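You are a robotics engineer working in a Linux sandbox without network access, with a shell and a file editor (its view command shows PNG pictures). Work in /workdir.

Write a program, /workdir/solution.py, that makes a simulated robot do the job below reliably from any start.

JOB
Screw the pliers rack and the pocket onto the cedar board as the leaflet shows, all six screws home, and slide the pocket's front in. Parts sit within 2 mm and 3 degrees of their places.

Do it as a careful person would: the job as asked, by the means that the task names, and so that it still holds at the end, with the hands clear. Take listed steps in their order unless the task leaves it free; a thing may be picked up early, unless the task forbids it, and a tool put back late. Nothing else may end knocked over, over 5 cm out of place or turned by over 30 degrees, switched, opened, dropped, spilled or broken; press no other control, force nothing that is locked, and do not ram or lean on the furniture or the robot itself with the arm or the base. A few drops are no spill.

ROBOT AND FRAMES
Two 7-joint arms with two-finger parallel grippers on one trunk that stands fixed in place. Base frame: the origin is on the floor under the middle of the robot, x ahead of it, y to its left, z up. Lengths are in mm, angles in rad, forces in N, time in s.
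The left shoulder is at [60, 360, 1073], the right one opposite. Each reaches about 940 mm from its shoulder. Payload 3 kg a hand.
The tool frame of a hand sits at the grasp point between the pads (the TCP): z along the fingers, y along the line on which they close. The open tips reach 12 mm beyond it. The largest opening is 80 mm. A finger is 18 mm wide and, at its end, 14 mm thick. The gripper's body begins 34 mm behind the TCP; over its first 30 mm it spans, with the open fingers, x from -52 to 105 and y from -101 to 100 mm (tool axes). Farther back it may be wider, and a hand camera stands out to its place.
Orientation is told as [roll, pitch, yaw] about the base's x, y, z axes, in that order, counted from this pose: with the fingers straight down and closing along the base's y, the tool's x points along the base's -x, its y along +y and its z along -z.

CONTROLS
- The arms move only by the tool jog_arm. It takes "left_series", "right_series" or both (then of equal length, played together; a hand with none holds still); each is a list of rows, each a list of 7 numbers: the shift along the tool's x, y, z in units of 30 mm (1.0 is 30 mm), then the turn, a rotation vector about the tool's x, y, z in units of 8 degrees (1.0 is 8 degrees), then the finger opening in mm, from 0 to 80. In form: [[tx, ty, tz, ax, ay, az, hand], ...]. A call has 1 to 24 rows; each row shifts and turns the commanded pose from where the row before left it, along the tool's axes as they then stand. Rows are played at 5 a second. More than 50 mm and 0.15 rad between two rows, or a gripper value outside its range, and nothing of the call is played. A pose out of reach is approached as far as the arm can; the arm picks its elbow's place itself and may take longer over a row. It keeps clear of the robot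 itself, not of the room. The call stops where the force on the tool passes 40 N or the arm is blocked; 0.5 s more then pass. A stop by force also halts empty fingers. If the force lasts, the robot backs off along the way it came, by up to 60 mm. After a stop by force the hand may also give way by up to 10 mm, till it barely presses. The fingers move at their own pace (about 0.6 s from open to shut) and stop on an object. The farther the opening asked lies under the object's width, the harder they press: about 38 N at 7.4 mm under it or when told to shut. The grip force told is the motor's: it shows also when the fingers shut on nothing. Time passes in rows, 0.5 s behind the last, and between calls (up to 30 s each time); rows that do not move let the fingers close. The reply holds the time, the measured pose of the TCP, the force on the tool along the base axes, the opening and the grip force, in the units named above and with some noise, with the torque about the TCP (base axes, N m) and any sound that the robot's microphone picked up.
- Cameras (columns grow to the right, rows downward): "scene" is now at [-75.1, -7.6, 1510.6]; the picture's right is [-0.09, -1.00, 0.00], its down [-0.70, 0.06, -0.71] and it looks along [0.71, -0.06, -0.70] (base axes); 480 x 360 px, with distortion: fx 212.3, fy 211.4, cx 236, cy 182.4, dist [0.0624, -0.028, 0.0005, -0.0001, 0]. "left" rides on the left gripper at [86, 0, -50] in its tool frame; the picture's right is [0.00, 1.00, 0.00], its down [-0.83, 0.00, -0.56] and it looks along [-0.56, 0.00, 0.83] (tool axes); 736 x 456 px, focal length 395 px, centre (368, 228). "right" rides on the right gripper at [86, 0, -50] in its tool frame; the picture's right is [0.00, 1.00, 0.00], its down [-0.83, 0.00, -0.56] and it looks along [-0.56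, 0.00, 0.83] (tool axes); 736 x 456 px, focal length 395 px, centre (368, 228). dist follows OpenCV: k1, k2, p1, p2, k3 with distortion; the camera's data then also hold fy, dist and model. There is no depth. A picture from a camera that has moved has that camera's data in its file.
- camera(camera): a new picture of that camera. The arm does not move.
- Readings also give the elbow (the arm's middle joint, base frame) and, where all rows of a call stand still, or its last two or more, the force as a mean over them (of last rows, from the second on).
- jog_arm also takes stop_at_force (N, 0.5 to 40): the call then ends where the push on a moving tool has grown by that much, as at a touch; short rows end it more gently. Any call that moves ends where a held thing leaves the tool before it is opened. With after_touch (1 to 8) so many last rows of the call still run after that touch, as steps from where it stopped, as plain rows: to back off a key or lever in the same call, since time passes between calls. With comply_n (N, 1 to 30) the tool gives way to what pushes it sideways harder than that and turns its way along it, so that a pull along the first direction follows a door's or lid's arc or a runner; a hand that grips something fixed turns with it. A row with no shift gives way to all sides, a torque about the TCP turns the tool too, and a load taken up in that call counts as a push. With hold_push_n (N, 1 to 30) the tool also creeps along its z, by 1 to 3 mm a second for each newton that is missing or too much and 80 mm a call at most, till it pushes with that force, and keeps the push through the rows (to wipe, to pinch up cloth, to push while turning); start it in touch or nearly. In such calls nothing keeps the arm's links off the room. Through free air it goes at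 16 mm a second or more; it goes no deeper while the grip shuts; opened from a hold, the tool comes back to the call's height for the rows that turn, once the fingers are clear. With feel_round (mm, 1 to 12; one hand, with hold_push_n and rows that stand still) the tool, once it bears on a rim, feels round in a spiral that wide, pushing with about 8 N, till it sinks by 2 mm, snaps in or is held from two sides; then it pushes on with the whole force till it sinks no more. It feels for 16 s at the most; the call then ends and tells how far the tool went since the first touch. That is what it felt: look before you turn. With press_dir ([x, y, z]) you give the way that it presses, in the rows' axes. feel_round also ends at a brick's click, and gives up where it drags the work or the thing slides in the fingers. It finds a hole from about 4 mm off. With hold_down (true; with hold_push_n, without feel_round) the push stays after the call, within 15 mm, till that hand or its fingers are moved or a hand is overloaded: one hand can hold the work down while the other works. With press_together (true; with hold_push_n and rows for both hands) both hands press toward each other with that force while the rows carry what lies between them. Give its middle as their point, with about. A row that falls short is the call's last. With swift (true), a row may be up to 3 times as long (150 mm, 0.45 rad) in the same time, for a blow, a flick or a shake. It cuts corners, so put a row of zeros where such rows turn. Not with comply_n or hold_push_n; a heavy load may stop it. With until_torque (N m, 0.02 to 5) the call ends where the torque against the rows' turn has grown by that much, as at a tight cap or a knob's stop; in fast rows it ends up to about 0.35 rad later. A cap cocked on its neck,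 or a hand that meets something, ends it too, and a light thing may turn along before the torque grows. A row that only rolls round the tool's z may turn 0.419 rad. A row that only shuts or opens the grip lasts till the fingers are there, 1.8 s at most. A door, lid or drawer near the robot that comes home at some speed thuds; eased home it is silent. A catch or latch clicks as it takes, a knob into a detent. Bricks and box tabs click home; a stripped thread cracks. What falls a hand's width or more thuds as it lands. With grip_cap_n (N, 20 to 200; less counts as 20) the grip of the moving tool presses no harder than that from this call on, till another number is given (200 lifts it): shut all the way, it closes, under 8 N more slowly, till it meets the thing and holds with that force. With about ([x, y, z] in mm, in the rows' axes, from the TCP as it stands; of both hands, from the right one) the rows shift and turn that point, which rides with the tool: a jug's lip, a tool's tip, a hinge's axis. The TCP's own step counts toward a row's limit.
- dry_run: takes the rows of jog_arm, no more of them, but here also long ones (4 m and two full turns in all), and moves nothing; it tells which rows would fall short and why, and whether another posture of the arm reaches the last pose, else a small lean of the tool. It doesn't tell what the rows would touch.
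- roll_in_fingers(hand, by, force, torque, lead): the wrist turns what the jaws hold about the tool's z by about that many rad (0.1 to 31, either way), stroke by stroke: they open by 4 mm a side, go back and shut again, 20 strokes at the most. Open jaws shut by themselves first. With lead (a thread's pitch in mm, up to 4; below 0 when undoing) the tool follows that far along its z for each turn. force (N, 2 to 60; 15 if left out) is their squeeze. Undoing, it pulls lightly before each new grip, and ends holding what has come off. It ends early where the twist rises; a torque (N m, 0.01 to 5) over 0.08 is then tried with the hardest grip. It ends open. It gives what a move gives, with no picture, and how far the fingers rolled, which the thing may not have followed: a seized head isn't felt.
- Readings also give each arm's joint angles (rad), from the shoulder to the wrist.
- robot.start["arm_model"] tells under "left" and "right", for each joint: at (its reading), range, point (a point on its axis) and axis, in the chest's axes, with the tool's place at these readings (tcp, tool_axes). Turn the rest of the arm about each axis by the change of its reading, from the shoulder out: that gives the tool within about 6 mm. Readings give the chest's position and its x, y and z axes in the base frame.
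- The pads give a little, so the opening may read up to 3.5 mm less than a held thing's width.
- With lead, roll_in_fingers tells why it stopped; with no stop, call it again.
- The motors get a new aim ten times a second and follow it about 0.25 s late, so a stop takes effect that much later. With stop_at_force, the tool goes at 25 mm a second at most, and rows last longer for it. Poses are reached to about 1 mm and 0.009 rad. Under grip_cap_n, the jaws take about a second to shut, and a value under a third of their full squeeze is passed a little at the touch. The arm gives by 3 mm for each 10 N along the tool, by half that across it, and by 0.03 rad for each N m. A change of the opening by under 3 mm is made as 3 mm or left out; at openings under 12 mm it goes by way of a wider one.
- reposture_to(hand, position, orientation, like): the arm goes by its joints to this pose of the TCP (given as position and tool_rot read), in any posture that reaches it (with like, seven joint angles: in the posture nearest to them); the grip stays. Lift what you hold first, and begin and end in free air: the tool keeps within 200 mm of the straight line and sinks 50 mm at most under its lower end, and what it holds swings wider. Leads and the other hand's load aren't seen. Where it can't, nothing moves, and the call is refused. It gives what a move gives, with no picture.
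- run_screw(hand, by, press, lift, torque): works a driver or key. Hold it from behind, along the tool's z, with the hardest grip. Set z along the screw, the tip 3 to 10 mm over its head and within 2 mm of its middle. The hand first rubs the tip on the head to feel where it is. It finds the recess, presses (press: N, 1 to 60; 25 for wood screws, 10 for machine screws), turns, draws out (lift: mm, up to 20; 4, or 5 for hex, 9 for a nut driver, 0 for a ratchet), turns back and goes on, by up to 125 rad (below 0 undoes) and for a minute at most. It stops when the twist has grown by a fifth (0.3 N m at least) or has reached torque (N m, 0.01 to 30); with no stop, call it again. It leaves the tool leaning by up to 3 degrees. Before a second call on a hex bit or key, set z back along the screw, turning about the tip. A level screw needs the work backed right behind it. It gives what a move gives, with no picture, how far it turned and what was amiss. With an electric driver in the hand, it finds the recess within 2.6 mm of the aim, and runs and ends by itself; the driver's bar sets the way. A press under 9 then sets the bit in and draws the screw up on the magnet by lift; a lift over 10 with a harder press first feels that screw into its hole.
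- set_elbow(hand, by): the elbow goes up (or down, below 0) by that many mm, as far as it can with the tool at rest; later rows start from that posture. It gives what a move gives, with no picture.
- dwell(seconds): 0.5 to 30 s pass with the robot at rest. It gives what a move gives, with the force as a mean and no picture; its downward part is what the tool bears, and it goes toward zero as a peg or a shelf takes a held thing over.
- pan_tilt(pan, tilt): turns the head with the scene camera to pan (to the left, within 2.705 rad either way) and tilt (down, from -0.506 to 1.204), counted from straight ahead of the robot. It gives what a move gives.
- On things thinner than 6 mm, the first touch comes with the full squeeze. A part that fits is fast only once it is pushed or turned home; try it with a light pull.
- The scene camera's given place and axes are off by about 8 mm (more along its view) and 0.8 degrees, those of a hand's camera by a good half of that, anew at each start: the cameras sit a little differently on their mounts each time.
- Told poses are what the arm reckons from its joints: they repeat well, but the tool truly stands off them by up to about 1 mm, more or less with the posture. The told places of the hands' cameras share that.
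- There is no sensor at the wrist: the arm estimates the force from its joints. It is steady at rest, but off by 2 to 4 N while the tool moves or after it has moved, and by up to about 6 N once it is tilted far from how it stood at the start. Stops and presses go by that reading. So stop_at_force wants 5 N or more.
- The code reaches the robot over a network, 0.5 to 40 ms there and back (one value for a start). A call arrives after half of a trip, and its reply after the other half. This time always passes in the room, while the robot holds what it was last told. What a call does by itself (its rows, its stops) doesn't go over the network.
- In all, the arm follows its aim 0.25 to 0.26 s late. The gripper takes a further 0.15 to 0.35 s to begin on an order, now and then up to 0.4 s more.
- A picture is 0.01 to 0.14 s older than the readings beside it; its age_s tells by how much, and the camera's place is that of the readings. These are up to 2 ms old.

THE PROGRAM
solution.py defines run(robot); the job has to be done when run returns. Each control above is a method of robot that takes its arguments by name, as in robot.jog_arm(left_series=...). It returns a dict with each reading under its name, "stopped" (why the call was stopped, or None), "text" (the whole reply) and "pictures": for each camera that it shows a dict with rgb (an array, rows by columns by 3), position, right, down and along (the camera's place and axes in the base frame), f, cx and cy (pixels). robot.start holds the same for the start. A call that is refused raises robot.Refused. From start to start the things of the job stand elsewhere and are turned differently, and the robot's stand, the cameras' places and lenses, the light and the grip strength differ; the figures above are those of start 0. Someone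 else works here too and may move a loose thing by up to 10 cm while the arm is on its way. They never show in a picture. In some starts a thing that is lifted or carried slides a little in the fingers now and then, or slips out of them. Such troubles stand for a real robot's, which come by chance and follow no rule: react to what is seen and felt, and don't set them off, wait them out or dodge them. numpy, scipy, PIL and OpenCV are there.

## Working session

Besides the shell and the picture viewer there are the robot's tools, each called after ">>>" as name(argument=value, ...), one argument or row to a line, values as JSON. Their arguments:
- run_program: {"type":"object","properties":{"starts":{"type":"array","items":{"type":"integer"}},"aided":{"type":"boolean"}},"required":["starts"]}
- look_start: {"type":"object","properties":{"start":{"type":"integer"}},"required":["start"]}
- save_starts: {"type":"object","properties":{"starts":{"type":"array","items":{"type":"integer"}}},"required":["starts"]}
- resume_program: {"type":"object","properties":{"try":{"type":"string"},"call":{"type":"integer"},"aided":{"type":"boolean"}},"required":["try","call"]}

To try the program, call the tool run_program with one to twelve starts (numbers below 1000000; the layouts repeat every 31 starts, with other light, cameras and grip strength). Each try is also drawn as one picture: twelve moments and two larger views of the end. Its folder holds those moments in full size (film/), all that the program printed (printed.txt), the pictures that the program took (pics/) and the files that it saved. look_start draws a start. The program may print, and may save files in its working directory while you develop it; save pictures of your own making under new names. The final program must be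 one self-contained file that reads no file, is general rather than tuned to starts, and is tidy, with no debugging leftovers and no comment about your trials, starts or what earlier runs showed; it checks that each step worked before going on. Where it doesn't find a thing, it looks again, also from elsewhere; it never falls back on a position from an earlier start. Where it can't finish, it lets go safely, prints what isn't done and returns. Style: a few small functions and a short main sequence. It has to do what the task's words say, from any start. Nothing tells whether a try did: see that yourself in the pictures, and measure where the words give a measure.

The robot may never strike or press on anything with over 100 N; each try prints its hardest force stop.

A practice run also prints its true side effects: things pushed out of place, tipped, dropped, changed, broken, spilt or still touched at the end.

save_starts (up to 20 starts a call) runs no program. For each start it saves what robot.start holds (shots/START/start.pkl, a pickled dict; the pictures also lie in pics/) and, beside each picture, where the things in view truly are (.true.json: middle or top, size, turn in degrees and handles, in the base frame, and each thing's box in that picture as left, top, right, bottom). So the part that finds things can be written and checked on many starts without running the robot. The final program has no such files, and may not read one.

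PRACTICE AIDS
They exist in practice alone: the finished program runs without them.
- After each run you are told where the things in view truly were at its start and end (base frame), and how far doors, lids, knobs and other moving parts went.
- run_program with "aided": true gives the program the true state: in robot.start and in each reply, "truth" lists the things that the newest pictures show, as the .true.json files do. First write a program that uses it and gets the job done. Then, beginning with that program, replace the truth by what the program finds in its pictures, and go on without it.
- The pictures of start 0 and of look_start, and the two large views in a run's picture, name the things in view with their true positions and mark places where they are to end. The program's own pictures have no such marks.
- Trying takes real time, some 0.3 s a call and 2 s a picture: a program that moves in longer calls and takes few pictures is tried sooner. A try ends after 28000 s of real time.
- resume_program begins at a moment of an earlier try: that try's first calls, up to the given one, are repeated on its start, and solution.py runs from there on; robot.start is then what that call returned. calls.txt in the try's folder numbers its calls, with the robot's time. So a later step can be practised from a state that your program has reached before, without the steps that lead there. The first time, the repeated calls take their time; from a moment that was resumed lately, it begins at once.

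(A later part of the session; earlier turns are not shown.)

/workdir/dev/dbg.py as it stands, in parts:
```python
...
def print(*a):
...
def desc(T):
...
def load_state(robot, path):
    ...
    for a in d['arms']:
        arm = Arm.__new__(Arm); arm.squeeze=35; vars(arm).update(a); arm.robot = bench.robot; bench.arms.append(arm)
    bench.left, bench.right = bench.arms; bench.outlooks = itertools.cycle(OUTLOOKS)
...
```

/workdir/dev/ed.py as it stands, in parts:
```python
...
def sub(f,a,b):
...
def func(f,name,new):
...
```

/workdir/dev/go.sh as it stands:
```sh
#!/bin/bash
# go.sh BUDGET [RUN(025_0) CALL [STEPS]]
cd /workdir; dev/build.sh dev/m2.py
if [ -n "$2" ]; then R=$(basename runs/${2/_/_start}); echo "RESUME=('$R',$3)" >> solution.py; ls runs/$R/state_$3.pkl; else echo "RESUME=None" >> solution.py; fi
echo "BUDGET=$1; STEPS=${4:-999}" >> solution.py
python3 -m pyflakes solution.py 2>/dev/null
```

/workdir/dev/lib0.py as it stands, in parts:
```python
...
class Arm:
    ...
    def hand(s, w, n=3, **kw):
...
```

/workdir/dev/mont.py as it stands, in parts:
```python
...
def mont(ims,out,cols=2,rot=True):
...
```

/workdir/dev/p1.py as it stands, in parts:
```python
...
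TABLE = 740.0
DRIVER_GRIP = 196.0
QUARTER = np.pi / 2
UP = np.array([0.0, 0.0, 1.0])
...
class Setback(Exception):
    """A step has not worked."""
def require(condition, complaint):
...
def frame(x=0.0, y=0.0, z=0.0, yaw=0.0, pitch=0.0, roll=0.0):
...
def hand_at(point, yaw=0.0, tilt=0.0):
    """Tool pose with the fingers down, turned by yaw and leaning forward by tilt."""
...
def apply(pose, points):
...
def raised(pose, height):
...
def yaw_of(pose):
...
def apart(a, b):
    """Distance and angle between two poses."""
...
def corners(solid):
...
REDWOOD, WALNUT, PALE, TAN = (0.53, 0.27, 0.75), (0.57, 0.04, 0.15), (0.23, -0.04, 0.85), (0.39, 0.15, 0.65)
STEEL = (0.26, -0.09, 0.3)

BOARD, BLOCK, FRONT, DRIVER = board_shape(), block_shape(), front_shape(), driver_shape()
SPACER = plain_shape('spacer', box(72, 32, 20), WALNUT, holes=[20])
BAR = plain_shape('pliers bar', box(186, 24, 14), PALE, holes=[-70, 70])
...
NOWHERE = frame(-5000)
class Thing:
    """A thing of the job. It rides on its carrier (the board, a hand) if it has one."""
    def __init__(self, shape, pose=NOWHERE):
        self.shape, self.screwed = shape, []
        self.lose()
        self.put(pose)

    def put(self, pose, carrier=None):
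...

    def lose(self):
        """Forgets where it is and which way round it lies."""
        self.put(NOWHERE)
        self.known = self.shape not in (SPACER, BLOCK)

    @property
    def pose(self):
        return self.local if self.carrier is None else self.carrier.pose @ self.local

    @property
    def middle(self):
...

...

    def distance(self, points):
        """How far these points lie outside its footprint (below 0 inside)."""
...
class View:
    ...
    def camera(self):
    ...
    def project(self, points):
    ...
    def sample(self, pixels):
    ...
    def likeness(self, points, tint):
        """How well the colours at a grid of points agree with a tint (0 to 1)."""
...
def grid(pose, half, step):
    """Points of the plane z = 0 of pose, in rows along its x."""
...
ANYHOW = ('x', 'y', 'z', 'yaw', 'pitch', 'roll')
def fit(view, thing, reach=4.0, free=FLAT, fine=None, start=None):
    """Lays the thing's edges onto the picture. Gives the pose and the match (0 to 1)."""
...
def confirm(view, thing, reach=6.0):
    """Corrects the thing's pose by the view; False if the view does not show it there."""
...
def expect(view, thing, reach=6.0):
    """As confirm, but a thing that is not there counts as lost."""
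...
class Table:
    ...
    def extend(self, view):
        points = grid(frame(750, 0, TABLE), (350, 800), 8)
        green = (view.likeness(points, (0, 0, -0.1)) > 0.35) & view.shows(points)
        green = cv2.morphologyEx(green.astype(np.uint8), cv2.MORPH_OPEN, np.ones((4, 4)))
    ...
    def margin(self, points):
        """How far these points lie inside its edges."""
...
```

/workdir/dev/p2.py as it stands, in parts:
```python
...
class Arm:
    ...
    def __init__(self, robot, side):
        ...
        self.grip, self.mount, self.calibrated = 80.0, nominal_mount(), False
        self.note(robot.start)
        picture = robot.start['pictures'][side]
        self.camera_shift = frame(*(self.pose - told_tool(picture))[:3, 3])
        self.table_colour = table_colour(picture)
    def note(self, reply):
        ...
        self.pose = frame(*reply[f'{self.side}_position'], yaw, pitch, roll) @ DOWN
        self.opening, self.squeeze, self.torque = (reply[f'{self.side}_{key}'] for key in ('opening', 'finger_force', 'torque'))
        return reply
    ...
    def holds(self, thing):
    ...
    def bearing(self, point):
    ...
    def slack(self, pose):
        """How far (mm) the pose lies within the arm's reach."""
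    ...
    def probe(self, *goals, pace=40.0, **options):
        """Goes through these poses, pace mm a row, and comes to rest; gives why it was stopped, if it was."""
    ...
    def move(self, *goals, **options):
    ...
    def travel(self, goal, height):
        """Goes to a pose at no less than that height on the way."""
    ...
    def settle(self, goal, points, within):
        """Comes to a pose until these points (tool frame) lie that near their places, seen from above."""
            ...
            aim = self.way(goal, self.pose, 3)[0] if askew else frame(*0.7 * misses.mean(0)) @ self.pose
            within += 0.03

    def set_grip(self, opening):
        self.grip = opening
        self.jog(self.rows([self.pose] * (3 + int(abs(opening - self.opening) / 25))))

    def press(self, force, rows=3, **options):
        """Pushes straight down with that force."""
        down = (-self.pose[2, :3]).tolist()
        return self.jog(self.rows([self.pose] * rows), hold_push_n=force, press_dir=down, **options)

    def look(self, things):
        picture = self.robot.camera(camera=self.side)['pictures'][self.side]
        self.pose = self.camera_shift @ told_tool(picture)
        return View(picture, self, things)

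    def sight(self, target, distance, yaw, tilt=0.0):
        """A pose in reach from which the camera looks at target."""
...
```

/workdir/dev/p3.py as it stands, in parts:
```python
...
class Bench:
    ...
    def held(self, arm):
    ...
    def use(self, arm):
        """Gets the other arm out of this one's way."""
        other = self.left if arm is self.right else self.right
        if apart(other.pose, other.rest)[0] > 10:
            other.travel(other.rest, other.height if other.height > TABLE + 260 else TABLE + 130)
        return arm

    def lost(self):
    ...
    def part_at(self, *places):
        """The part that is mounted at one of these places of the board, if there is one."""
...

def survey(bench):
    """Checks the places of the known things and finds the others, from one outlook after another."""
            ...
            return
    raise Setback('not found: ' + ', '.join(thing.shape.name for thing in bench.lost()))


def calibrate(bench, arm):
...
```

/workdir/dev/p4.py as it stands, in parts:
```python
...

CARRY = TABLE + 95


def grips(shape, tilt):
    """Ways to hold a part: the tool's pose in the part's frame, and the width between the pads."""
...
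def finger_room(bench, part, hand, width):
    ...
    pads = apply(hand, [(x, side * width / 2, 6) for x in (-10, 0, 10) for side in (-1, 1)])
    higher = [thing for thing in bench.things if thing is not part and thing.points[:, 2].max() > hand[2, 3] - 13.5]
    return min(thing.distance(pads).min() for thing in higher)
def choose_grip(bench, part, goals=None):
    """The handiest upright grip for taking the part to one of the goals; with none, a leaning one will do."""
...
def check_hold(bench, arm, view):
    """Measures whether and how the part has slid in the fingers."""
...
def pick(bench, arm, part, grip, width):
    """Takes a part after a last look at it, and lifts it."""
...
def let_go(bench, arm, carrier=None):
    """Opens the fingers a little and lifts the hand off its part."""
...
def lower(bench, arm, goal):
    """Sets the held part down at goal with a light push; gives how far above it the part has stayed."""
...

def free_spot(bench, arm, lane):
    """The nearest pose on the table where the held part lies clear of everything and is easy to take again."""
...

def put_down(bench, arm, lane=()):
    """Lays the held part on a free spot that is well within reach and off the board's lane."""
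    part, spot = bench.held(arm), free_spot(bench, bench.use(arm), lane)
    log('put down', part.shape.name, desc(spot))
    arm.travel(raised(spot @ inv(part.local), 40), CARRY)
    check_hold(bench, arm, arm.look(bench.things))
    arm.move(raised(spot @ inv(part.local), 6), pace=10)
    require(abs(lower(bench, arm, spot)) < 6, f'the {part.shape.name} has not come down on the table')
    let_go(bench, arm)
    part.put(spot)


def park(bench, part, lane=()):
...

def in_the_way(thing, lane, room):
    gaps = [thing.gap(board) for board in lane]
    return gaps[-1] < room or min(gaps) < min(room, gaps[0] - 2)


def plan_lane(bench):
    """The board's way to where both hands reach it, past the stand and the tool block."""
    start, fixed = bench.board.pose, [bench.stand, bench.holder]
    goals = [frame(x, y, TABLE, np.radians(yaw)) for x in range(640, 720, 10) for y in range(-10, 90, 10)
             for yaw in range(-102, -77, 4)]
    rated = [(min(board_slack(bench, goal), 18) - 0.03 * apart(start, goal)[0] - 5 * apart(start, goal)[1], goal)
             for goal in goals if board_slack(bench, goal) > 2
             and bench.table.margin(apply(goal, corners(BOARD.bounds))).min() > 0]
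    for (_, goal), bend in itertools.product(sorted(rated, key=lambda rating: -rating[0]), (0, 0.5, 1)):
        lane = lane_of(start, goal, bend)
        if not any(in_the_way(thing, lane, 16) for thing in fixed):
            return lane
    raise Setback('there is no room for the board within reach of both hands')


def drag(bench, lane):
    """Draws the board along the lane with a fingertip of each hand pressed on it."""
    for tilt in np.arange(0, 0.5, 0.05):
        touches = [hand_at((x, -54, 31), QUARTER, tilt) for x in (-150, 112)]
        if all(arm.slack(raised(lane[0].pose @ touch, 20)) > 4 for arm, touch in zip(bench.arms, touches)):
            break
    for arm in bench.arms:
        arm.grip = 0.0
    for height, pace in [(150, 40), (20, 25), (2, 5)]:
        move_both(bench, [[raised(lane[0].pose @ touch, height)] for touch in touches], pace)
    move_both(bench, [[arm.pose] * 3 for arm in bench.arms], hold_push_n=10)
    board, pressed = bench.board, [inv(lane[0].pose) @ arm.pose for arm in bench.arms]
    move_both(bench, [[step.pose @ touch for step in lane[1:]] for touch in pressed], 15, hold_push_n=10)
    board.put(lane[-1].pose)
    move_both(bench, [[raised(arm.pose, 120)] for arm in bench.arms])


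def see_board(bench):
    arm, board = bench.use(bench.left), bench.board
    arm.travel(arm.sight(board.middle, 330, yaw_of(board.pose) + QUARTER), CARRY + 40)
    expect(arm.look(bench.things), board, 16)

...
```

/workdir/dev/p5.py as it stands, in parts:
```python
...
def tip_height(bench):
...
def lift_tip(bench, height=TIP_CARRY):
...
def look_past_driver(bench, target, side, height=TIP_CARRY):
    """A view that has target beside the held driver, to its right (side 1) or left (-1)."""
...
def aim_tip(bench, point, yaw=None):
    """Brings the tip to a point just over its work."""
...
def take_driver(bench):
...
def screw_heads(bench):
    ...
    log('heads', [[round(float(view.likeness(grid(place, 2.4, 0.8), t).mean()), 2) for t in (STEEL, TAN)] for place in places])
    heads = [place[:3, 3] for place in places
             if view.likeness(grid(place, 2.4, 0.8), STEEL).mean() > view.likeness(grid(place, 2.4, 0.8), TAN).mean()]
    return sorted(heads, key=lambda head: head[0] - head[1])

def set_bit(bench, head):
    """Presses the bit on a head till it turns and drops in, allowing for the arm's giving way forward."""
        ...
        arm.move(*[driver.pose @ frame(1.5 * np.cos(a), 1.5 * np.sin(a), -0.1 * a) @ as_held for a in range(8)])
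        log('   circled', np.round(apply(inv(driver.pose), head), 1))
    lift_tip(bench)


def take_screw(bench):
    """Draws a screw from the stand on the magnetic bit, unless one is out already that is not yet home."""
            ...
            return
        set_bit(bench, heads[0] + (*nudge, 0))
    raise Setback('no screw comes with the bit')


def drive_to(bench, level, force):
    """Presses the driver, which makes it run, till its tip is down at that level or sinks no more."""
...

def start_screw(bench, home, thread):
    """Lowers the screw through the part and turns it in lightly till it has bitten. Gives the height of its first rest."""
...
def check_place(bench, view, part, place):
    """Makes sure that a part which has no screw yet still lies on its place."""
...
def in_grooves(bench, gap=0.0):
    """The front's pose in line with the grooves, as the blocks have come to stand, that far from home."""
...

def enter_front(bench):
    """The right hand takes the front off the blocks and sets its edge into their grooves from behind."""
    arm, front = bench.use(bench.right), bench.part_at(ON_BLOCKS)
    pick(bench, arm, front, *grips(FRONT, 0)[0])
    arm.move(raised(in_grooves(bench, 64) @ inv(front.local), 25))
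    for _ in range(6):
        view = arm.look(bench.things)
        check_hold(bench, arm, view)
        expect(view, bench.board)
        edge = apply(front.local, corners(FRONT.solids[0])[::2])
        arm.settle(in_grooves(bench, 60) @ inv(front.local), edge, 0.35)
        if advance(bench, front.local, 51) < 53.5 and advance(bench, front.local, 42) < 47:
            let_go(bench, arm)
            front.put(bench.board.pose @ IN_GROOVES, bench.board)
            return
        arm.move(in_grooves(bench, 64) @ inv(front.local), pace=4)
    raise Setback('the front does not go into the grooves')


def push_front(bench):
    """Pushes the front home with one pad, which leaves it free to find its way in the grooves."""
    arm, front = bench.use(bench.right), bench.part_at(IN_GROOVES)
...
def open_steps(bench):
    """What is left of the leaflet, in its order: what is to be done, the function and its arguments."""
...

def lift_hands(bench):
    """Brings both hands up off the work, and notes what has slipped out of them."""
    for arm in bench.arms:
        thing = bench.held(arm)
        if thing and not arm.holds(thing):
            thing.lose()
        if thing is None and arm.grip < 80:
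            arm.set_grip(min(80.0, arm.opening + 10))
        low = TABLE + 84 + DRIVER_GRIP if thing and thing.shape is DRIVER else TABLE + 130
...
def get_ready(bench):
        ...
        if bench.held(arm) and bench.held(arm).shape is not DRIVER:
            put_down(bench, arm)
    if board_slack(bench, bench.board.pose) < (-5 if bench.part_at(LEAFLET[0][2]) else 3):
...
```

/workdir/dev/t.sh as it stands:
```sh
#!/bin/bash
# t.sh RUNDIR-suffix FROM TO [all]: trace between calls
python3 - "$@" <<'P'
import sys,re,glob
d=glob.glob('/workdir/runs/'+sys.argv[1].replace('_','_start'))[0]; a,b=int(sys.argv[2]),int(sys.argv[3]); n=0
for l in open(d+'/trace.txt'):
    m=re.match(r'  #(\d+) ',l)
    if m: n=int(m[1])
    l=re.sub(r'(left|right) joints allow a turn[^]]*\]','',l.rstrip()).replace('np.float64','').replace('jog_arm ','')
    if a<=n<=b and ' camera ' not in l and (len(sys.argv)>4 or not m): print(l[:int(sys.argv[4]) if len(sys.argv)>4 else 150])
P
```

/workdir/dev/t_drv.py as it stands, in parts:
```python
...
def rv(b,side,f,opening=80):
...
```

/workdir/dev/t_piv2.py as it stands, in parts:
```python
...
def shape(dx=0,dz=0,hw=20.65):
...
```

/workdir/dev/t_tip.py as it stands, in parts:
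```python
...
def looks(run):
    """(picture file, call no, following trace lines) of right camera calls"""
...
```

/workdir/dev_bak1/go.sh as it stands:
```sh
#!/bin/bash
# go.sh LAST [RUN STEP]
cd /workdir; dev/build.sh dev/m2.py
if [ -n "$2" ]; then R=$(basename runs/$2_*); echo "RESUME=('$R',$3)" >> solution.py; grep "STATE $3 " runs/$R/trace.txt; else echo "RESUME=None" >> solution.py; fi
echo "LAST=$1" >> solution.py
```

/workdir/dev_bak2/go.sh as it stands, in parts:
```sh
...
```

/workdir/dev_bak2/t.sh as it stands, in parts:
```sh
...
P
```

```bash
cd /workdir; python3 dev/sum.py 025_13 2>&1 | cut -c1-200 | tail -14
```

```text
##### 025_start13
0 get ready: park park park park !!the grooved block is not where it was seen.
99 get ready: park
137 place left spacer: M[0.83 0.49 0.92]
162 screw left spacer: tilt0.33 <rests 0.7,-0.9>6.7 <12 0.2,-0.3>6.6 <felt 0.8,0.8>4. <rests 1.,0.6>4.5 <12 0.4,0.7>3.6 <16 0.3,0.8>2.9 2. 1.1 0.6 0.1 -0.4 -0.7 -1.1 -1.3 <22 -0.2,0.4>-2.6 -2.7 =[7.48
221 place right spacer: M[0.71 0.19 0.95]
239 screw right spacer: <rests -1.3,-1.5>7.3 <12 -0.7,0.3>7. 6.3 5.5 5. 4.1 3.6 <16 -0.7,0.7>2.7 1.1 0.1 -0.8 -1.3 -1.6 <22 0.4,0.8>-1.9 -1.9 =[10.26 1.06 0.28]
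284 place bar: M[3.01 0.92 0.98] M[0.44 0.9 0.99]
324 screw bar: <rests -0.5,0.8>12. <12 -0.2,0.8>11.7 11.3 10.9 10.5 10.2 10. <felt -0.2,0.8>9. <rests -0.7,0.7>9.7 <12 -0.5,0.8>8.6 <16 -0.6,0.9>8. 6.8 6.1 5.6 5.3 5. 4.9 <22 -0.5,0.6>3.7 1.9 0.8 -0.2
376 screw bar: <rests -0.6,-0.4>12.6 <12 -1.,0.3>12.1 11.1 10.5 10.1 9.6 <16 -0.5,0.3>8.6 7.9 6.8 6.4 6.4 <22 -0.3,0.6>4.9 3.2 2.5 1.3 0.7 0.3 -0.4 -0.9 -1.3 -1.4 =[15.6 1.6 0.47]
428 place left block: !!the left hand has met something.
448 get ready: park !!the grooved block has slipped out of the fingers.
456 get ready: !!grooved block. clear hands: !!place the left block
```

```bash
cd /workdir; dev/t.sh 025_13 428 460 200 | sed 's/stops so far.*//; s/ T\[[^]]*\]//' | cut -c1-170;  grep -n -B12 -A3 "hold pliers bar \[-4.9" runs/025_start13/trace.txt | sed 's/stops so far.*//; s/ T\[[^]]*\]//; s/jog_arm//' | cut -c1-150
```

```text
driver [-2.1, 0.6, -0.1, -0.0, 0.63, 0.19] tip in tool [68.73, 0.73, 185.05]
confirm board [662.5, 3.9, 739.4, -89.14] [0.12 0.   0.91 0.82]
confirm pliers bar [641.1, 78.4, 775.4, -89.13] [0.17 0.   0.96 0.96]
local [-74.8, -20.3, 36.0, 0.01, 0.0, 0.0]
STATE 428
=== STEP place the left block
  #429 {'right': 11} t=629.8 | [559.2, -449.8, 1079.2] [-0.003, -0.007, -0.005] F[-2.8, 0.6, -1.3] o41.9 g31.7 
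  #430 {'left': 9} t=632.1 | [622.0, 486.9, 857.7] [-0.002, -0.15, -0.717] F[-0.8, -0.9, -0.1] o33.3 g0.1 
confirm grooved block [659.8, 460.8, 740.0, -0.3] [0.84 0.01 0.97 0.81]
  #432 {'left': 14} t=635.5 | [626.9, 427.4, 858.2] [0.002, -0.147, 0.686] F[-0.8, 0.4, 0.0] o33.3 g0.1 
confirm grooved block [659.0, 461.9, 740.0, -0.33] [1.35 0.   0.96 0.87]
marks grooved block [0.169 0.015]
  #434 {'left': 14} t=638.9 | [721.2, 465.9, 857.6] [0.002, -0.147, -0.693] F[-1.5, -0.1, 0.5] o33.3 g0.0 
confirm grooved block [760.8, 439.4, 740.0, -179.67] [0.54 0.   0.97 0.78]
  #436 {'left': 14} t=642.2 | [728.8, 405.1, 858.5] [-0.007, -0.15, 0.703] F[-1.4, -0.3, 1.1] o33.3 g0.0 
confirm grooved block [760.2, 440.6, 740.0, -179.67] [1.29 0.   0.99 0.85]
marks grooved block [0.134 0.016]
  #438 {'left': 9} t=644.6 | [658.2, 462.4, 802.4] [-0.005, 0.007, -0.005] F[-1.1, 0.1, 0.4] o50.2 g0.0 
confirm grooved block [659.7, 461.6, 740.0, -0.36] [0.77 0.   0.9  0.19]
  #440 {'left': 4} t=646.0 | [659.7, 461.1, 784.0] [0.003, 0.005, -0.005] F[0.5, 0.6, 1.1] o50.2 g0.0 
  #441 {'left': 4} t=647.3 | [660.2, 462.1, 762.9] [0.002, -0.004, -0.006] F[-0.3, 0.2, 0.1] o50.2 g0.0 
  #442 {'left': 4, 'stop_at_force': 15} t=648.6 | [659.0, 461.0, 758.8] [0.002, -0.004, -0.006] F[-1.1, 0.5, 0.2] o50.2 g0.1 
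  #443 {'left': 5} t=650.5 | [659.2, 461.0, 758.7] [-0.004, -0.002, -0.005] F[-1.3, -0.3, -0.2] o25.4 g31.9 
grasp [0.1, 0.2, 0.0, -0.33, 0.0, 0.0] [0.5, 0.8, -1.0, -0.4, 0.26, 0.15] 0.66
  #445 {'left': 6} t=652.2 | [658.7, 461.5, 798.2] [-0.004, -0.002, -0.005] F[0.2, -0.8, 0.4] o25.4 g32.7 
  #446 {'left': 17} t=656.1 | [651.8, -32.8, 813.5] [-0.001, -0.004, 0.02] F[0.1, 0.3, -0.2] o25.4 g32.0 
hold grooved block [-0.2, 0.2, 0.8, 0.34, -1.04, -0.25] 0.56 0.85
confirm board [661.8, 5.3, 741.1, -89.15] [2.28 0.   0.79 0.54]
  #448 {'left': 6} t=657.8 | [660.9, -57.8, 791.2] [0.002, 0.016, 0.019] F[-1.9, 0.0, 0.6] o25.7 g0.1  
PRINT Trying to place the left block: the left hand has met something.
STATE 448
=== STEP get ready
  #449 {'left': 7} t=659.7 | [661.3, -58.1, 870.0] [0.002, 0.014, 0.019] F[-0.5, -0.9, 0.1] o0.0 g25.1  
  #450 {'right': 2} t=660.6 | [559.2, -449.2, 1079.5] [-0.002, 0.0, -0.005] F[-0.9, -0.1, -1.2] o41.9 g31.3  
  #451 {'left': 9, 'right': 9} t=663.0 | [559.5, 139.6, 1079.8] [0.001, -0.002, -0.002] F[-0.6, -0.4, 0.7] o0.0 g24.9 | [560.3, -139.7, 1079.9] [-0.004, 0.0, 0.0] F[-1.1,
confirm board [662.4, 4.8, 741.9, -89.11] [1.12 0.   0.93 0.83]
confirm tool block [905.2, -460.4, 740.0, -94.57] [1.17 0.   0.96 0.87]
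confirm screw stand [578.5, -358.4, 740.0, -72.49] [0.53 0.   1.   0.76]
confirm pocket front [848.0, 262.1, 740.0, -30.6] [1.02 0.   0.96 0.95]
confirm grooved block [760.0, 440.1, 740.0, -179.6] [0.48 0.   0.96 0.95]
  #454 {'right': 11} t=666.0 | [559.1, -451.0, 1079.2] [0.002, 0.0, 0.002] F[-1.8, 1.1, -1.2] o41.9 g31.6  
put down grooved block [580.0, 240.0, 740.0, -0.06, 0.0, 0.0]
  #455 {'left': 10} t=668.6 | [578.7, 238.7, 797.4] [0.002, 0.019, 0.002] F[-0.5, -0.2, 1.1] o0.0 g25.4  
PRINT Trying to get ready: the grooved block has slipped out of the fingers.
STATE 456
=== STEP get ready
  #457 {'left': 6} t=670.3 | [578.7, 237.9, 870.4] [0.002, 0.019, 0.002] F[-1.1, -0.3, -0.4] o0.0 g25.3  
  #458 {'right': 2} t=671.2 | [558.9, -450.3, 1079.3] [0.002, 0.0, 0.002] F[-1.6, 0.4, -2.2] o41.9 g31.2  
  #459 {'left': 9, 'right': 9} t=673.7 | [419.6, 261.2, 1140.0] [-0.004, -0.003, 0.003] F[-1.1, -0.3, 0.2] o0.0 g25.0 | [421.1, -259.5, 1140.4] [0.002, 0.0, 0.002] F[-2.5
458-  #286  {'left': 11} t=427.8 | [641.7, 297.7, 799.5] [0.004, 0.0, 0.012] F[-1.3, 0.3, 0.3] o48.2 g0.2 left joints allow a turn about the tool's z 
459-  #287 camera {'camera': 'left'} t=None
460-confirm pliers bar [642.8, 299.3, 740.0, 0.55] [1.53 0.   0.85 0.52]
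461-  #288  {'left': 4} t=429.1 | [642.8, 299.8, 780.0] [-0.005, 0.002, 0.012] F[-1.7, 0.1, 0.8] o48.2 g0.1 left joints allow a turn about the tool's 
462-  #289  {'left': 4} t=430.4 | [642.7, 299.1, 760.8] [0.003, 0.0, 0.004] F[-1.0, 0.2, 1.6] o48.2 g0.0 left joints allow a turn about the tool's z o
463-  #290  {'left': 4, 'stop_at_force': 15} t=431.8 | [642.7, 299.2, 755.0] [0.004, 0.0, 0.012] F[-0.7, 0.9, 0.7] o48.2 g0.0 left joints allow a turn
464-  #291  {'left': 4} t=433.5 | [642.7, 299.6, 754.9] [-0.004, 0.002, 0.013] F[-0.9, 0.3, 1.1] o23.1 g31.8 left joints allow a turn about the tool's
465-  #292 camera {'camera': 'left'} t=None
466-grasp [-2.4, 1.1, 0.0, 0.15, 0.0, 0.0] [-2.5, 0.8, -0.2, -0.02, 0.03, 0.17] 0.44
467-  #293  {'left': 6} t=435.2 | [642.6, 299.5, 794.7] [-0.004, 0.002, 0.013] F[0.0, 0.8, -0.4] o23.1 g31.9 left joints allow a turn about the tool's
468-  #294  {'left': 17} t=439.1 | [631.3, 110.7, 829.9] [-0.002, 0.006, -1.555] F[-0.5, -0.4, 0.6] o23.1 g32.6 left joints allow a turn about the too
469-  #295 camera {'camera': 'left'} t=None
470:hold pliers bar [-4.9, -0.0, -2.2, 0.04, -0.02, 0.17] 0.32 0.48
471-confirm board [662.5, 6.9, 740.4, -89.36] [1.29 0.   0.8  0.67]
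472-  #296  {'left': 6} t=440.9 | [641.0, 76.7, 799.4] [-0.005, -0.004, -1.564] F[-0.7, 0.8, 1.4] o23.1 g31.9 left joints allow a turn about the tool'
473-  #297  {'left': 3} t=442.0 | [641.4, 76.5, 799.9] [-0.005, -0.004, -1.564] F[-0.8, 0.9, 0.2] o23.1 g31.9 left joints allow a turn about the tool'
```

```bash
cd /workdir/dev; cat t_drv.py | head -12; cat > t_head.py <<'E'
from t_tip import *
def hole_views(run):
    """views of holes: (file, call, board pose, hole index)"""
    out=[]; R=f'/workdir/runs/{run}/'
    sts=sorted(int(re.search(r'state_(\d+)',f)[1]) for f in glob.glob(R+'state_*.pkl'))
    for f,n,ls in looks(run):
        if 'tip in tool' in ls[0] and ls[1].startswith('confirm board') and any(s<n for s in sts):
            b=load_state(None,R+f'state_{max(s for s in sts if s<n)}.pkl'); st=open_steps(b)[0]
            if st[1] is not drive_screw: continue
            place,hole=st[2]; part=b.part_at(place); v=rv(b,'right',f,42); confirm(v,b.board)
            out.append((v,n,apply(b.board.pose@place,(hole,0,part.shape.size[2])),part))
    return out
def crop(v,p,r=22,s=4):
    u=v.project(p); x,y=u.round().astype(int); im=cv2.resize(v.image[max(0,y-r):y+r,max(0,x-r):x+r].clip(0,255).astype(np.uint8),(2*r*s,2*r*s),interpolation=cv2.INTER_CUBIC)
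    return im
if __name__=='__main__':
    ims=[]
    for run in ['028_start0','025_start13','029_start22']:
        try:
            for v,n,p,part in hole_views(run): ims.append(crop(v,p)); print(n,end=' ')
        except Exception as e: print(run,e)
    mont(ims,'/workdir/pics/m.png',cols=8)
E
rm -f trace.txt; python3 t_head.py
```

```text
from tv import *
def log(*a): pass
def rv(b,side,f,opening=80):
    a=getattr(b,side); p=loadpic(f); a.pose=a.camera_shift@told_tool(p); a.opening=opening; return View(p,a,b.things)
if __name__=='__main__':
  b=load_state(None,'/workdir/runs/017_start26/state_3.pkl')
  V=[rv(b,'right',f'/workdir/runs/017_start26/pics/{n}_right.png',o) for n,o in [('098',80),('100',80),('107',42),('110',42)]]
  H=b.one(HOLDER); confirm(V[0],H,10); print(desc(H.pose)); D=H.pose@IN_HOLDER
  grasp=frame(*eval(sys.argv[1]))@DOWN
  Ds=[D,D,V[2].tool@inv(grasp)@D,V[3].tool@inv(grasp)@D]
  print('tip in tool',(inv(grasp)@D)[:3,3])
  ims=[]
131 151 174 188 219 231 291 308 321 342 396 411 444 455 192 221 261 284 340 376 393 428 117 131 
```

View /workdir/pics/m.png

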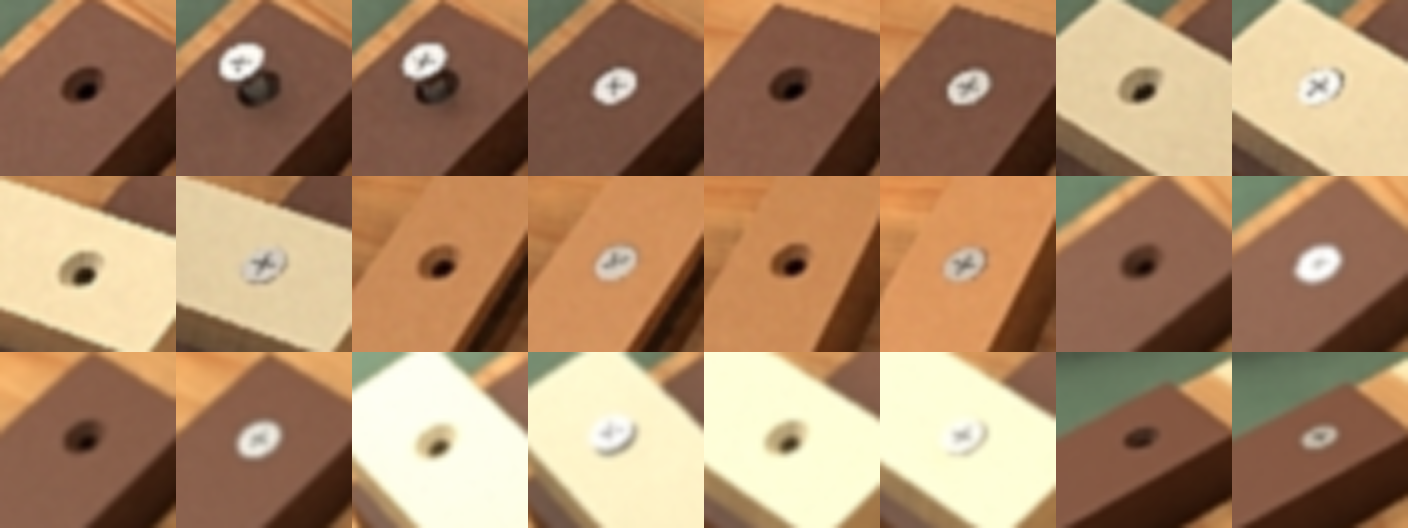

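```bash
cd /workdir/dev; cat >> p1.py <<'E'


def head_over(view, mouth):
    """How far a screw's head stands out of that hole; None if the view shows none. Steel is bluer than any wood."""
    wood = np.median(view.sample(view.project(grid(frame(*mouth), 10, 1))), axis=(0, 1)) + 6
    heights, scores = np.arange(-2, 14, 0.25), []
    for height in heights:
        points = grid(frame(*mouth + height * UP), 6, 0.5)
        red, _, blue = ((view.sample(view.project(points)) + 6) / wood).transpose(2, 0, 1)
        steel = (np.log(blue / red) / 0.12).clip(0, 1) * (blue / 0.8).clip(0, 1) ** 4
        inside = norm(points - points[12, 12], axis=-1) < 4.2
        scores.append(steel[inside].mean() - steel[~inside].mean())
    log('head', round(max(scores), 2), heights[np.argmax(scores)])
    return heights[np.argmax(scores)] if max(scores) > 0.3 else None
E
cat > t_head2.py <<'E'
from t_head import *
import tv,t_drv
def lg(*a):
    if a[0]=='head': print(f'{a[1]:.2f}@{a[2]}',end=' ')
tv.log=lg
for run in ['028_start0','025_start13','029_start22']:
    for v,n,p,part in hole_views(run): print(n,end=':'); head_over(v,p)
    print()
for run in ['028_start0','025_start13','028_start22','025_start5','025_start0']:
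    R=f'/workdir/runs/{run}/'; b=load_state(None,sorted(glob.glob(R+'state_*.pkl'),key=lambda f:int(re.search(r'state_(\d+)',f)[1]))[-3]); k=0
    for f,n,ls in looks(run):
        if 'tip in tool' in ls[0] and ls[1].startswith('confirm screw stand'):
            k+=1
            if k%3!=1: continue
            x=eval(re.search(r'\[.*?\]',ls[1])[0]); v=rv(b,'right',f,42); S=frame(*x[:3],np.radians(x[3])); print(run[4:],n,end=': ')
            for x in (-30,0,30):
                for y in (-15,15): head_over(v,apply(S,(x,y,28)))
            print()
E
python3 t_head2.py
```

```text
131:0.01@6.0 151:0.54@10.75 174:0.65@9.5 188:0.64@1.0 219:0.03@-2.0 231:0.66@1.0 291:0.02@-2.0 308:0.80@0.0 321:0.02@3.0 342:0.81@0.0 396:0.03@5.0 411:0.64@0.75 444:0.05@5.25 455:0.63@0.75 
192:0.02@7.25 221:0.55@2.25 261:0.03@8.25 284:0.55@2.0 340:0.03@10.5 376:0.78@1.5 393:0.01@13.5 428:0.62@1.5 
117:0.25@12.25 131:0.55@1.25 
start0 123: 0.53@11.25 0.73@10.25 0.41@11.25 0.72@9.75 0.47@9.25 0.64@9.25 
start0 172: 0.13@0.5 0.75@8.25 0.55@10.0 0.65@9.25 0.38@-0.25 0.56@9.0 
start0 282: 0.15@0.75 0.23@-0.25 0.52@10.25 0.58@9.25 0.58@7.75 0.53@8.75 
start0 319: 0.15@0.75 0.23@-0.25 0.15@0.25 0.16@-0.5 0.46@6.75 0.70@7.75 
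start0 436: 0.17@0.5 0.19@0.0 0.22@0.25 0.13@0.0 0.15@0.25 0.70@8.0 
start13 176: 0.59@10.75 0.71@10.0 0.56@10.75 0.68@9.75 0.37@8.5 0.54@9.5 
start13 259: 0.08@7.0 0.06@-0.25 0.54@11.25 0.70@9.75 0.39@8.75 0.55@9.5 
start13 378: 0.08@6.75 0.07@-1.0 0.11@6.25 0.64@8.5 0.40@-0.5 0.53@8.0 
start22 107: 0.35@-0.25 0.55@9.0 0.28@11.25 0.51@9.0 0.39@0.5 0.39@-1.0 
start22 140: 0.09@4.0 0.61@8.75 0.49@9.25 0.43@-0.75 0.48@0.0 0.43@-1.0 
start5 128: 0.55@11.75 0.68@9.5 0.41@11.5 0.65@9.25 0.51@9.75 0.62@9.0 
start5 196: 0.10@6.25 0.06@-2.0 0.56@10.0 0.51@8.5 0.37@9.25 0.47@8.25 
start5 299: 0.13@7.25 0.04@-2.0 0.11@6.0 0.49@8.5 0.39@9.25 0.46@8.25 
start5 410: 0.12@6.75 0.03@-2.0 0.08@7.0 0.04@-1.0 0.10@4.25 0.69@7.25 
start5 478: 0.10@6.0 0.03@-2.0 0.11@5.75 0.02@-2.0 0.11@4.5 0.68@7.25 
start0 122: 0.56@11.25 0.70@10.5 0.52@11.25 0.70@10.0 0.41@-0.25 0.69@9.75 
start0 188: 0.17@0.25 0.20@-0.25 0.48@10.5 0.57@9.5 0.45@9.0 0.56@9.25 
start0 313: 0.18@0.75 0.15@-0.25 0.18@0.25 0.75@8.25 0.48@7.75 0.73@8.25 
start0 351: 0.17@0.5 0.11@-0.25 0.18@0.5 0.71@7.75 0.58@8.0 0.75@8.0 
start0 378: 0.16@0.75 0.20@-0.25 0.16@0.5 0.74@7.75 0.36@8.25 0.46@8.75 
```

```bash
cd /workdir; cp -r dev dev_bak3; cd dev; cat ed.py; python3 - <<'E'
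from ed import *
# ---- vision
sub('p1',"""        steel = (np.log(blue / red) / 0.12).clip(0, 1) * (blue / 0.8).clip(0, 1) ** 4
""","""        steel = (np.log(blue / red) / 0.12).clip(0, 1) * (blue / 0.8).clip(0, 1) ** 4 * (1 - view.likeness(points, GREEN))
""")
sub('p1',"STEEL = (0.26, -0.09, 0.3)","STEEL, GREEN = (0.26, -0.09, 0.3), (0, 0, -0.1)")
sub('p1',"view.likeness(points, (0, 0, -0.1)) > 0.35","view.likeness(points, GREEN) > 0.35")
sub('p1',"""        self.shape, self.screwed = shape, []
        self.lose()
        self.put(pose)
""","""        self.shape, self.screwed, self.last_seen, self.known = shape, [], None, shape not in (SPACER, BLOCK)
        self.put(pose)
""")
sub('p1',"""        self.put(NOWHERE)
        self.known = self.shape not in (SPACER, BLOCK)
""","""        self.last_seen, self.known = self.middle, self.shape not in (SPACER, BLOCK)
        self.put(NOWHERE)
""")
sub('p1',"""    def distance(self, points):""","""    @property
    def top(self):
        return self.points[:, 2].max()

    def distance(self, points):""")
# ---- arm
sub('p2',"self.opening, self.squeeze, self.torque = (reply[f'{self.side}_{key}'] for key in ('opening', 'finger_force', 'torque'))",
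 "self.opening, self.squeeze, self.joints = (reply[f'{self.side}_{key}'] for key in ('opening', 'finger_force', 'joint angles'))")
sub('p2',"""        self.note(robot.start)
""","""        self.note(robot.start)
        self.easy_joints = list(self.joints)
""")
sub('p2',"""                break
            askew""","""                return
            askew""")
sub('p2',"""            within += 0.03
""","""            within += 0.03
        require(np.abs(misses).max() < 2.5, f'the {self.side} hand does not settle at its place')

    @property
    def wound_up(self):
        return abs(self.joints[0]) > 1.6 or abs(self.joints[2]) > 0.9

    def retire(self):
        \"\"\"Takes the hand aside and, if the elbow has wandered, gives the arm an easy posture again.\"\"\"
        if apart(self.pose, self.rest)[0] > 10:
            self.travel(self.rest, self.height if self.height > TABLE + 260 else TABLE + 130)
        if self.wound_up:
            self.note(self.robot.reposture_to(hand=self.side, position=self.rest[:3, 3].tolist(),
                                              orientation=[0, 0, 0], like=self.easy_joints))
""")
sub('p3',"""        other = self.left if arm is self.right else self.right
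        if apart(other.pose, other.rest)[0] > 10:
            other.travel(other.rest, other.height if other.height > TABLE + 260 else TABLE + 130)
        return arm
""","""        (self.left if arm is self.right else self.right).retire()
        if arm.wound_up:
            arm.retire()
        return arm
""")
# ---- search near
sub('p3',"""            return
    raise Setback('not found: ' + ', '.join(thing.shape.name for thing in bench.lost()))
""","""            return
    for part in bench.lost():
        if part.shape in PARTS and part.last_seen is not None:
            search_near(bench, part)
    require(not bench.lost(), 'not found: ' + ', '.join(thing.shape.name for thing in bench.lost()))
""")
sub('p3',"""def survey(bench):""",'''def look_at(bench, point, distance, yaw):
    """A view of that point by the left camera."""
    arm = bench.use(bench.left)
    arm.travel(arm.sight(point, distance, yaw), CARRY + 40)
    return arm.look(bench.things)


def search_near(bench, part):
    """Looks for a dropped part by its edges alone, since it may lie on wood of its own colour."""
    x, y, _ = part.last_seen
    target = np.array([x, y, TABLE + 20])
    views = [look_at(bench, target, 250, bench.left.bearing(target) + turn) for turn in (-0.5, 0.5)]
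    levels = {TABLE} | {round(thing.top) for thing in bench.things if thing.distance(target) < 70 and thing.top < TABLE + 55}
    yaws = np.arange(0, 2 * np.pi if part.shape is FRONT else np.pi, 0.32)
    places = grid(frame(x, y), 48, 16).reshape(-1, 3)
    fits = [fit(views[0], part, 11, start=frame(*place + level * UP, yaw))
            for place, level, yaw in itertools.product(places, levels, yaws)]
    twins = [thing for thing in bench.all(part.shape) if thing is not part]
    best = 1.15
    for pose, _ in sorted(fits, key=lambda found: -found[1])[:25]:
        for view in views * 2:
            pose = fit(view, part, 2, fine=ANYHOW, start=pose)[0]
        merit = sum(fit(view, part, 0, start=pose)[1] for view in views)
        log('near', desc(pose), round(_, 2), round(merit, 2))
        if merit > best and all(twin.distance(pose[:3, 3]) > 0 for twin in twins):
            best = merit
            part.put(pose)


def survey(bench):''')
# ---- parts
sub('p4',"thing.points[:, 2].max() > hand[2, 3] - 13.5","thing.top > hand[2, 3] - 13.5")
sub('p4',"CARRY = TABLE + 95\n\n\n","")
sub('p1',"DRIVER_GRIP = 196.0\n","CARRY = TABLE + 95\nDRIVER_GRIP = 196.0\n")
func('p4','free_spot','''def free_spot(bench, part, lane):
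    """The nearest pose on the table where the held part lies clear of everything and is easy to take again."""
    arm, others = bench.left, [thing for thing in bench.things if thing.carrier is None] + list(lane)
    spots = [frame(x, y, TABLE, turn + yaw_of(part.pose) - yaw_of(arm.pose))
             for x in range(540, 860, 20) for y in range(-100, 700, 20)
             for turn in ((0, -0.8, -QUARTER) if part.shape is BAR else (0,))]
    for room in (36, 26, 20):
        for spot in sorted(spots, key=lambda spot: apart(spot, part.pose)[0]):
            parked = Thing(part.shape, spot)
            if (arm.slack(hand_at(parked.middle)) > 2 * room - 32 and arm.slack(spot @ inv(part.local)) > 8
                    and bench.table.margin(parked.points).min() > room - 12
                    and all(parked.gap(other) > room for other in others)):
                return spot
    raise Setback(f'there is no free spot for the {part.shape.name}')
''')
func('p4','put_down','''def put_down(bench, arm, lane=()):
    """Lays the held part on a free spot off the board's lane; the right hand lays the front back on the blocks."""
    part, carrier = bench.held(bench.use(arm)), None if arm is bench.left else bench.board
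    spot = carrier.pose @ ON_BLOCKS if carrier else free_spot(bench, part, lane)
    log('put down', part.shape.name, desc(spot))
    arm.travel(raised(spot @ inv(part.local), 40), CARRY)
    check_hold(bench, arm, arm.look(bench.things))
    arm.move(raised(spot @ inv(part.local), 6), pace=10)
    require(abs(lower(bench, arm, spot)) < 6, f'the {part.shape.name} has not come down flat')
    let_go(bench, arm)
    part.put(spot, carrier)
''')
func('p4','park','''def in_the_way(thing, lane, room):
    gaps = [thing.gap(passing) for passing in lane]
    return gaps[-1] < room or min(gaps) < min(room, gaps[0] - 2)


def way_out(bench, part):
    """The shortest shift that takes a part to where the fingers get at it."""
    start = part.pose
    others = [thing for thing in bench.things if thing is not part and thing.top > start[2, 3] + 4]
    for length, angle in itertools.product((20, 35, 50, 70, 100), np.arange(16) * np.pi / 8):
        shift = -length * np.array([np.cos(angle), np.sin(angle), 0])
        lane = [Thing(part.shape, frame(*share * shift) @ start) for share in np.linspace(0, 1, 8)]
        if bench.table.margin(lane[-1].points).min() > 10 and not any(in_the_way(thing, lane, 8) for thing in others):
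            part.put(frame(*0.75 * shift) @ start)
            free = choose_grip(bench, part)
            part.put(start)
            if free:
                return frame(*shift)
    raise Setback(f'the {part.shape.name} cannot be reached')


def slide_clear(bench, part):
    """Draws a part that is hemmed in or too far off into the open, with the fingertips pressed on it."""
    arm, shift = bench.use(bench.left), way_out(bench, part)
    point = apply(part.pose, (0, 0, part.shape.face)) + 15 * UP
    touches = [hand_at(point, arm.bearing(point), tilt) for tilt in np.arange(0, 0.66, 0.05)]
    touch = next((touch for touch in touches if min(arm.slack(touch), arm.slack(shift @ touch)) > 3), touches[-1])
    log('slide', desc(part.pose), desc(shift), desc(touch))
    arm.grip = 0.0
    arm.travel(raised(touch, 20), CARRY)
    arm.move(touch, pace=5, stop_at_force=10)
    arm.press(7)
    arm.move(shift @ arm.pose, pace=6, hold_push_n=7, press_dir=(-arm.pose[2, :3]).tolist())
    arm.move(raised(arm.pose, 40))
    arm.grip = 80.0
    part.put(shift @ part.pose)
    expect(look_at(bench, part.middle, 230, arm.bearing(part.middle)), part, 14)


def park(bench, part, lane=()):
    if not choose_grip(bench, part):
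        slide_clear(bench, part)
    choice = choose_grip(bench, part)
    require(choice, f'the {part.shape.name} cannot be reached')
    pick(bench, bench.use(bench.left), part, *choice[:2])
    put_down(bench, bench.left, lane)
''')
sub('p4','''def in_the_way(thing, lane, room):
    gaps = [thing.gap(board) for board in lane]
    return gaps[-1] < room or min(gaps) < min(room, gaps[0] - 2)


''','')
func('p4','see_board','''def see_board(bench):
    board = bench.board
    expect(look_at(bench, board.middle, 330, yaw_of(board.pose) + QUARTER), board, 16)
''')
# ---- screws
sub('p5','''    heads = [place[:3, 3] for place in places
             if view.likeness(grid(place, 2.4, 0.8), STEEL).mean() > view.likeness(grid(place, 2.4, 0.8), TAN).mean()]
''','''    heads = [place[:3, 3] for place in places
             if (view.likeness(grid(place, 2.4, 0.8), STEEL) - 0.3 * view.likeness(grid(place, 2.4, 0.8), TAN)).mean() > 0.1]
''')
sub('p5',"""        log('   circled', np.round(apply(inv(driver.pose), head), 1))
    lift_tip(bench)
""","""        log('   circled', np.round(apply(inv(driver.pose), head), 1))
""")
sub('p5',"""        set_bit(bench, heads[0] + (*nudge, 0))
""","""        set_bit(bench, heads[0] + (*nudge, 0))
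        lift_tip(bench)
""")
func('p5','drive_to','''def thread_screw(bench, mouth):
    """Lowers the screw on the bit through the part's hole, feeling for it."""
    arm = bench.right
    for nudge in 0.6 * np.array(NUDGES[1:]):
        aim_tip(bench, mouth + (*nudge, SCREW - BIT_DEPTH + 2))
        for _ in range(2):
            arm.probe(raised(arm.pose, mouth[2] - 2 - tip_height(bench)), pace=1.5, stop_at_force=7)
            log('   rests', np.round(bench.held(arm).pose[:3, 3] - bench.mouth, 1))
            if tip_height(bench) < mouth[2] + SCREW / 2:
                return
    raise Setback('the screw does not go into its hole')


def drive_to(bench, level, force):
    """Presses the driver, which makes it run, till its tip is down at that level or sinks no more."""
    for _ in range(12):
        before = tip_height(bench)
        require(not bench.right.press(force, 6), 'the driver has been stopped')
        log('   driving', force, np.round(bench.held(bench.right).pose[:3, 3] - bench.mouth, 1), 0)
        require(before - tip_height(bench) < 2.5 + force / 4, 'the bit has slipped off the screw')
        if tip_height(bench) < level or before - tip_height(bench) < 0.25:
            break
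    return tip_height(bench) < level
''')
func('p5','start_screw','''def start_screw(bench, level):
    """Turns the screw lightly till it has bitten, feeling round for the pilot hole if it does not."""
    for _ in range(4):
        if drive_to(bench, level, 13):
            return
        bench.right.press(10, feel_round=3)
        log('   felt', np.round(bench.held(bench.right).pose[:3, 3] - bench.mouth, 1))
    raise Setback('the screw has not found its pilot hole')
''')
func('p5','drive_screw','''def look_at_hole(bench, place, hole):
    """A view of a part's hole, the hole's mouth, and how far a screw stands out of it (None if there is none)."""
    top = apply(place, (hole, 0, bench.part_at(place).shape.size[2]))
    view = look_past_driver(bench, apply(bench.board.pose, top), -1)
    expect(view, bench.board)
    mouth = bench.mouth = apply(bench.board.pose, top)
    return view, mouth, head_over(view, mouth)


def drive_screw(bench, place, hole):
    """Screws down the part at that place on the board through its hole at that x."""
    part = bench.part_at(place)
    if not bench.held(bench.use(bench.right)):
        take_driver(bench)
    take_screw(bench)
    view, mouth, proud = look_at_hole(bench, place, hole)
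    if proud is not None:
        set_bit(bench, mouth + (proud - 1) * UP)
    else:
        if not part.screwed:
            check_place(bench, view, part, place)
        thread_screw(bench, mouth)
    home = mouth[2] - BIT_DEPTH
    start_screw(bench, home + SCREW - part.shape.size[2] - 5)
    drive_to(bench, home + 4, 19)
    drive_to(bench, home - 5, 29)
    sunk = tip_height(bench) < home + 2
    log('screwed', np.round([tip_height(bench) - home], 2))
    lift_tip(bench)
    view, mouth, proud = look_at_hole(bench, place, hole)
    require(sunk and proud is not None and proud < 3.1, 'the screw is not home')
    part.screwed.append(hole)
    confirm(view, part, 2)
    log('local', desc(part.local))
''')
# ---- front
func('p5','advance','''def gap_seen(bench, held_as):
    """How far the front is from home. The board slides easily, so this takes a new look at it."""
    arm, board = bench.right, bench.board
    front = Thing(FRONT, arm.pose @ held_as)
    view = arm.look([front if thing.shape is FRONT else thing for thing in bench.things])
    pose, match = fit(view, board, 12)
    require(match > 0.45, 'the board is not seen under the front')
    log('board', desc(inv(board.pose) @ pose), round(match, 2))
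    board.put(pose)
    log('advance', desc(inv(in_grooves(bench)) @ front.pose))
    return (inv(in_grooves(bench)) @ front.pose)[0, 3]


def advance(bench, held_as, gap):
    """Moves the front on toward that gap; gives the gap reached."""
    bench.right.probe(in_grooves(bench, gap) @ inv(held_as), pace=3, stop_at_force=12)
    return gap_seen(bench, held_as)


def way_in(bench):
    """The front's poses on its way in: one corner first, then against that groove's wall for the other to follow."""
    poses = []
    for step, gap in enumerate(np.linspace(62, 46, 22)):
        aside, yaw = np.interp(gap, [53.5, 55.5], [1.2, -2]), np.interp(gap, [46, 51], [0, 0.1])
        poses.append(in_grooves(bench, gap) @ frame(-33, aside, 0.8 * np.sin(step) * (gap > 49), yaw) @ frame(33))
    return poses
''')
func('p5','enter_front','''def enter_front(bench):
    """The right hand takes the front off the blocks, which tells it their height, and sets it into their grooves."""
    arm, front, (grip, width) = bench.use(bench.right), bench.part_at(ON_BLOCKS), grips(FRONT, 0)[0]
    arm.travel(raised(front.pose @ grip, 45), CARRY)
    expect(arm.look(bench.things), bench.board)
    pick(bench, arm, front, grip, width)
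    arm.move(raised(in_grooves(bench, 66) @ inv(front.local), 25))
    for lift in (0, -0.8, 0.8, -1.5, 1.5):
        check_hold(bench, arm, arm.look(bench.things))
        hands = [raised(pose @ inv(front.local), lift) for pose in way_in(bench)]
        arm.settle(hands[0], apply(front.local, corners(FRONT.solids[0])[::2]), 0.6)
        try:
            arm.probe(*hands, stop_at_force=12)
            if gap_seen(bench, front.local) < 51 and advance(bench, front.local, 40) < 46:
                let_go(bench, arm)
                return front.put(bench.board.pose @ IN_GROOVES, bench.board)
        finally:
            if bench.held(arm):
                arm.move(in_grooves(bench, 68) @ inv(front.local), pace=4)
    raise Setback('the front does not go into the grooves')
''')
sub('p5',"""        if thing and not arm.holds(thing):
            thing.lose()
""","""        if thing and not arm.holds(thing):
            thing.lose()
            thing = None
""")
sub('p5',"""    lift_hands(bench)
    survey(bench)
""","""    lift_hands(bench)
    require(not any(thing.shape is DRIVER for thing in bench.lost()), 'the driver has been dropped')
    survey(bench)
""")
sub('dbg',"arm.squeeze=35;","arm.squeeze=35; arm.joints=arm.easy_joints=[0,-0.1,0,2.2,0,1,0];")
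E
cat sum.py; ./go.sh 3 028_0 499
```

```text
import re
def sub(f,a,b):
    f=f'/workdir/dev/{f}.py'; s=open(f).read(); assert s.count(a)==1,(f,a,s.count(a)); open(f,'w').write(s.replace(a,b))
def func(f,name,new):
    import ast
    f=f'/workdir/dev/{f}.py'; s=open(f).read(); n=[x for x in ast.walk(ast.parse(s)) if isinstance(x,ast.FunctionDef) and x.name==name]; assert len(n)==1,name
    L=s.split('\n'); L[n[0].lineno-1:n[0].end_lineno]=new.strip('\n').split('\n'); open(f,'w').write('\n'.join(L))
import re,glob,sys,numpy as np
# compact summary of a run's trace
for d in sorted(sum([glob.glob('/workdir/runs/'+a.replace('_','_start')+('*' if '_' not in a else '')) for a in sys.argv[1:]],[])):
    print('#####',d.split('/')[-1]); o=''; last=None
    for l in open(d+'/trace.txt'):
        l=l.rstrip().replace('np.float64','')
        m=re.match(r'   (driving \d+|rests|felt) \[(.*?)\] ?(\S*)',l)
        if l.startswith('STATE'):
            if o: print(o)
            o=l[6:]; last=None
        elif l.startswith('=== STEP'): o+=' '+l[9:].replace('drive a screw of the','screw').replace('the ','')+':'
        elif m:
            v=m[2].split(); k=m[1].replace('driving ','')
            o+=(f' <{k} {v[0]},{v[1]}>' if k!=last else ' ')+v[2]; last=k
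        elif re.match('   (pressed|circled)',l): o+=' '+l.split()[0][0].upper()+'['+' '.join(l[l.index('[')+1:-1].split())+']'
        elif l.startswith('screwed'): o+=' ='+' '.join(l[8:].split())
        elif l.startswith('mounted'): o+=' M['+' '.join(l[l.rindex('[')+1:-1].split())+']'
        elif l.startswith('put down'): o+=' park'
        elif l.startswith('advance'): o+=f' A{float(l.split()[1]):.0f}'+str(eval(l[l.index('['):])[:3]).replace(' ','')
        elif l.startswith(('PRINT','front in')): o+=' !!'+l.split(': ')[-1]
        elif l.startswith('driver in holder'): o+=f' tilt{float(l.split()[3]):.2f}'
    print(o)
runs/028_start0/state_499.pkl
```

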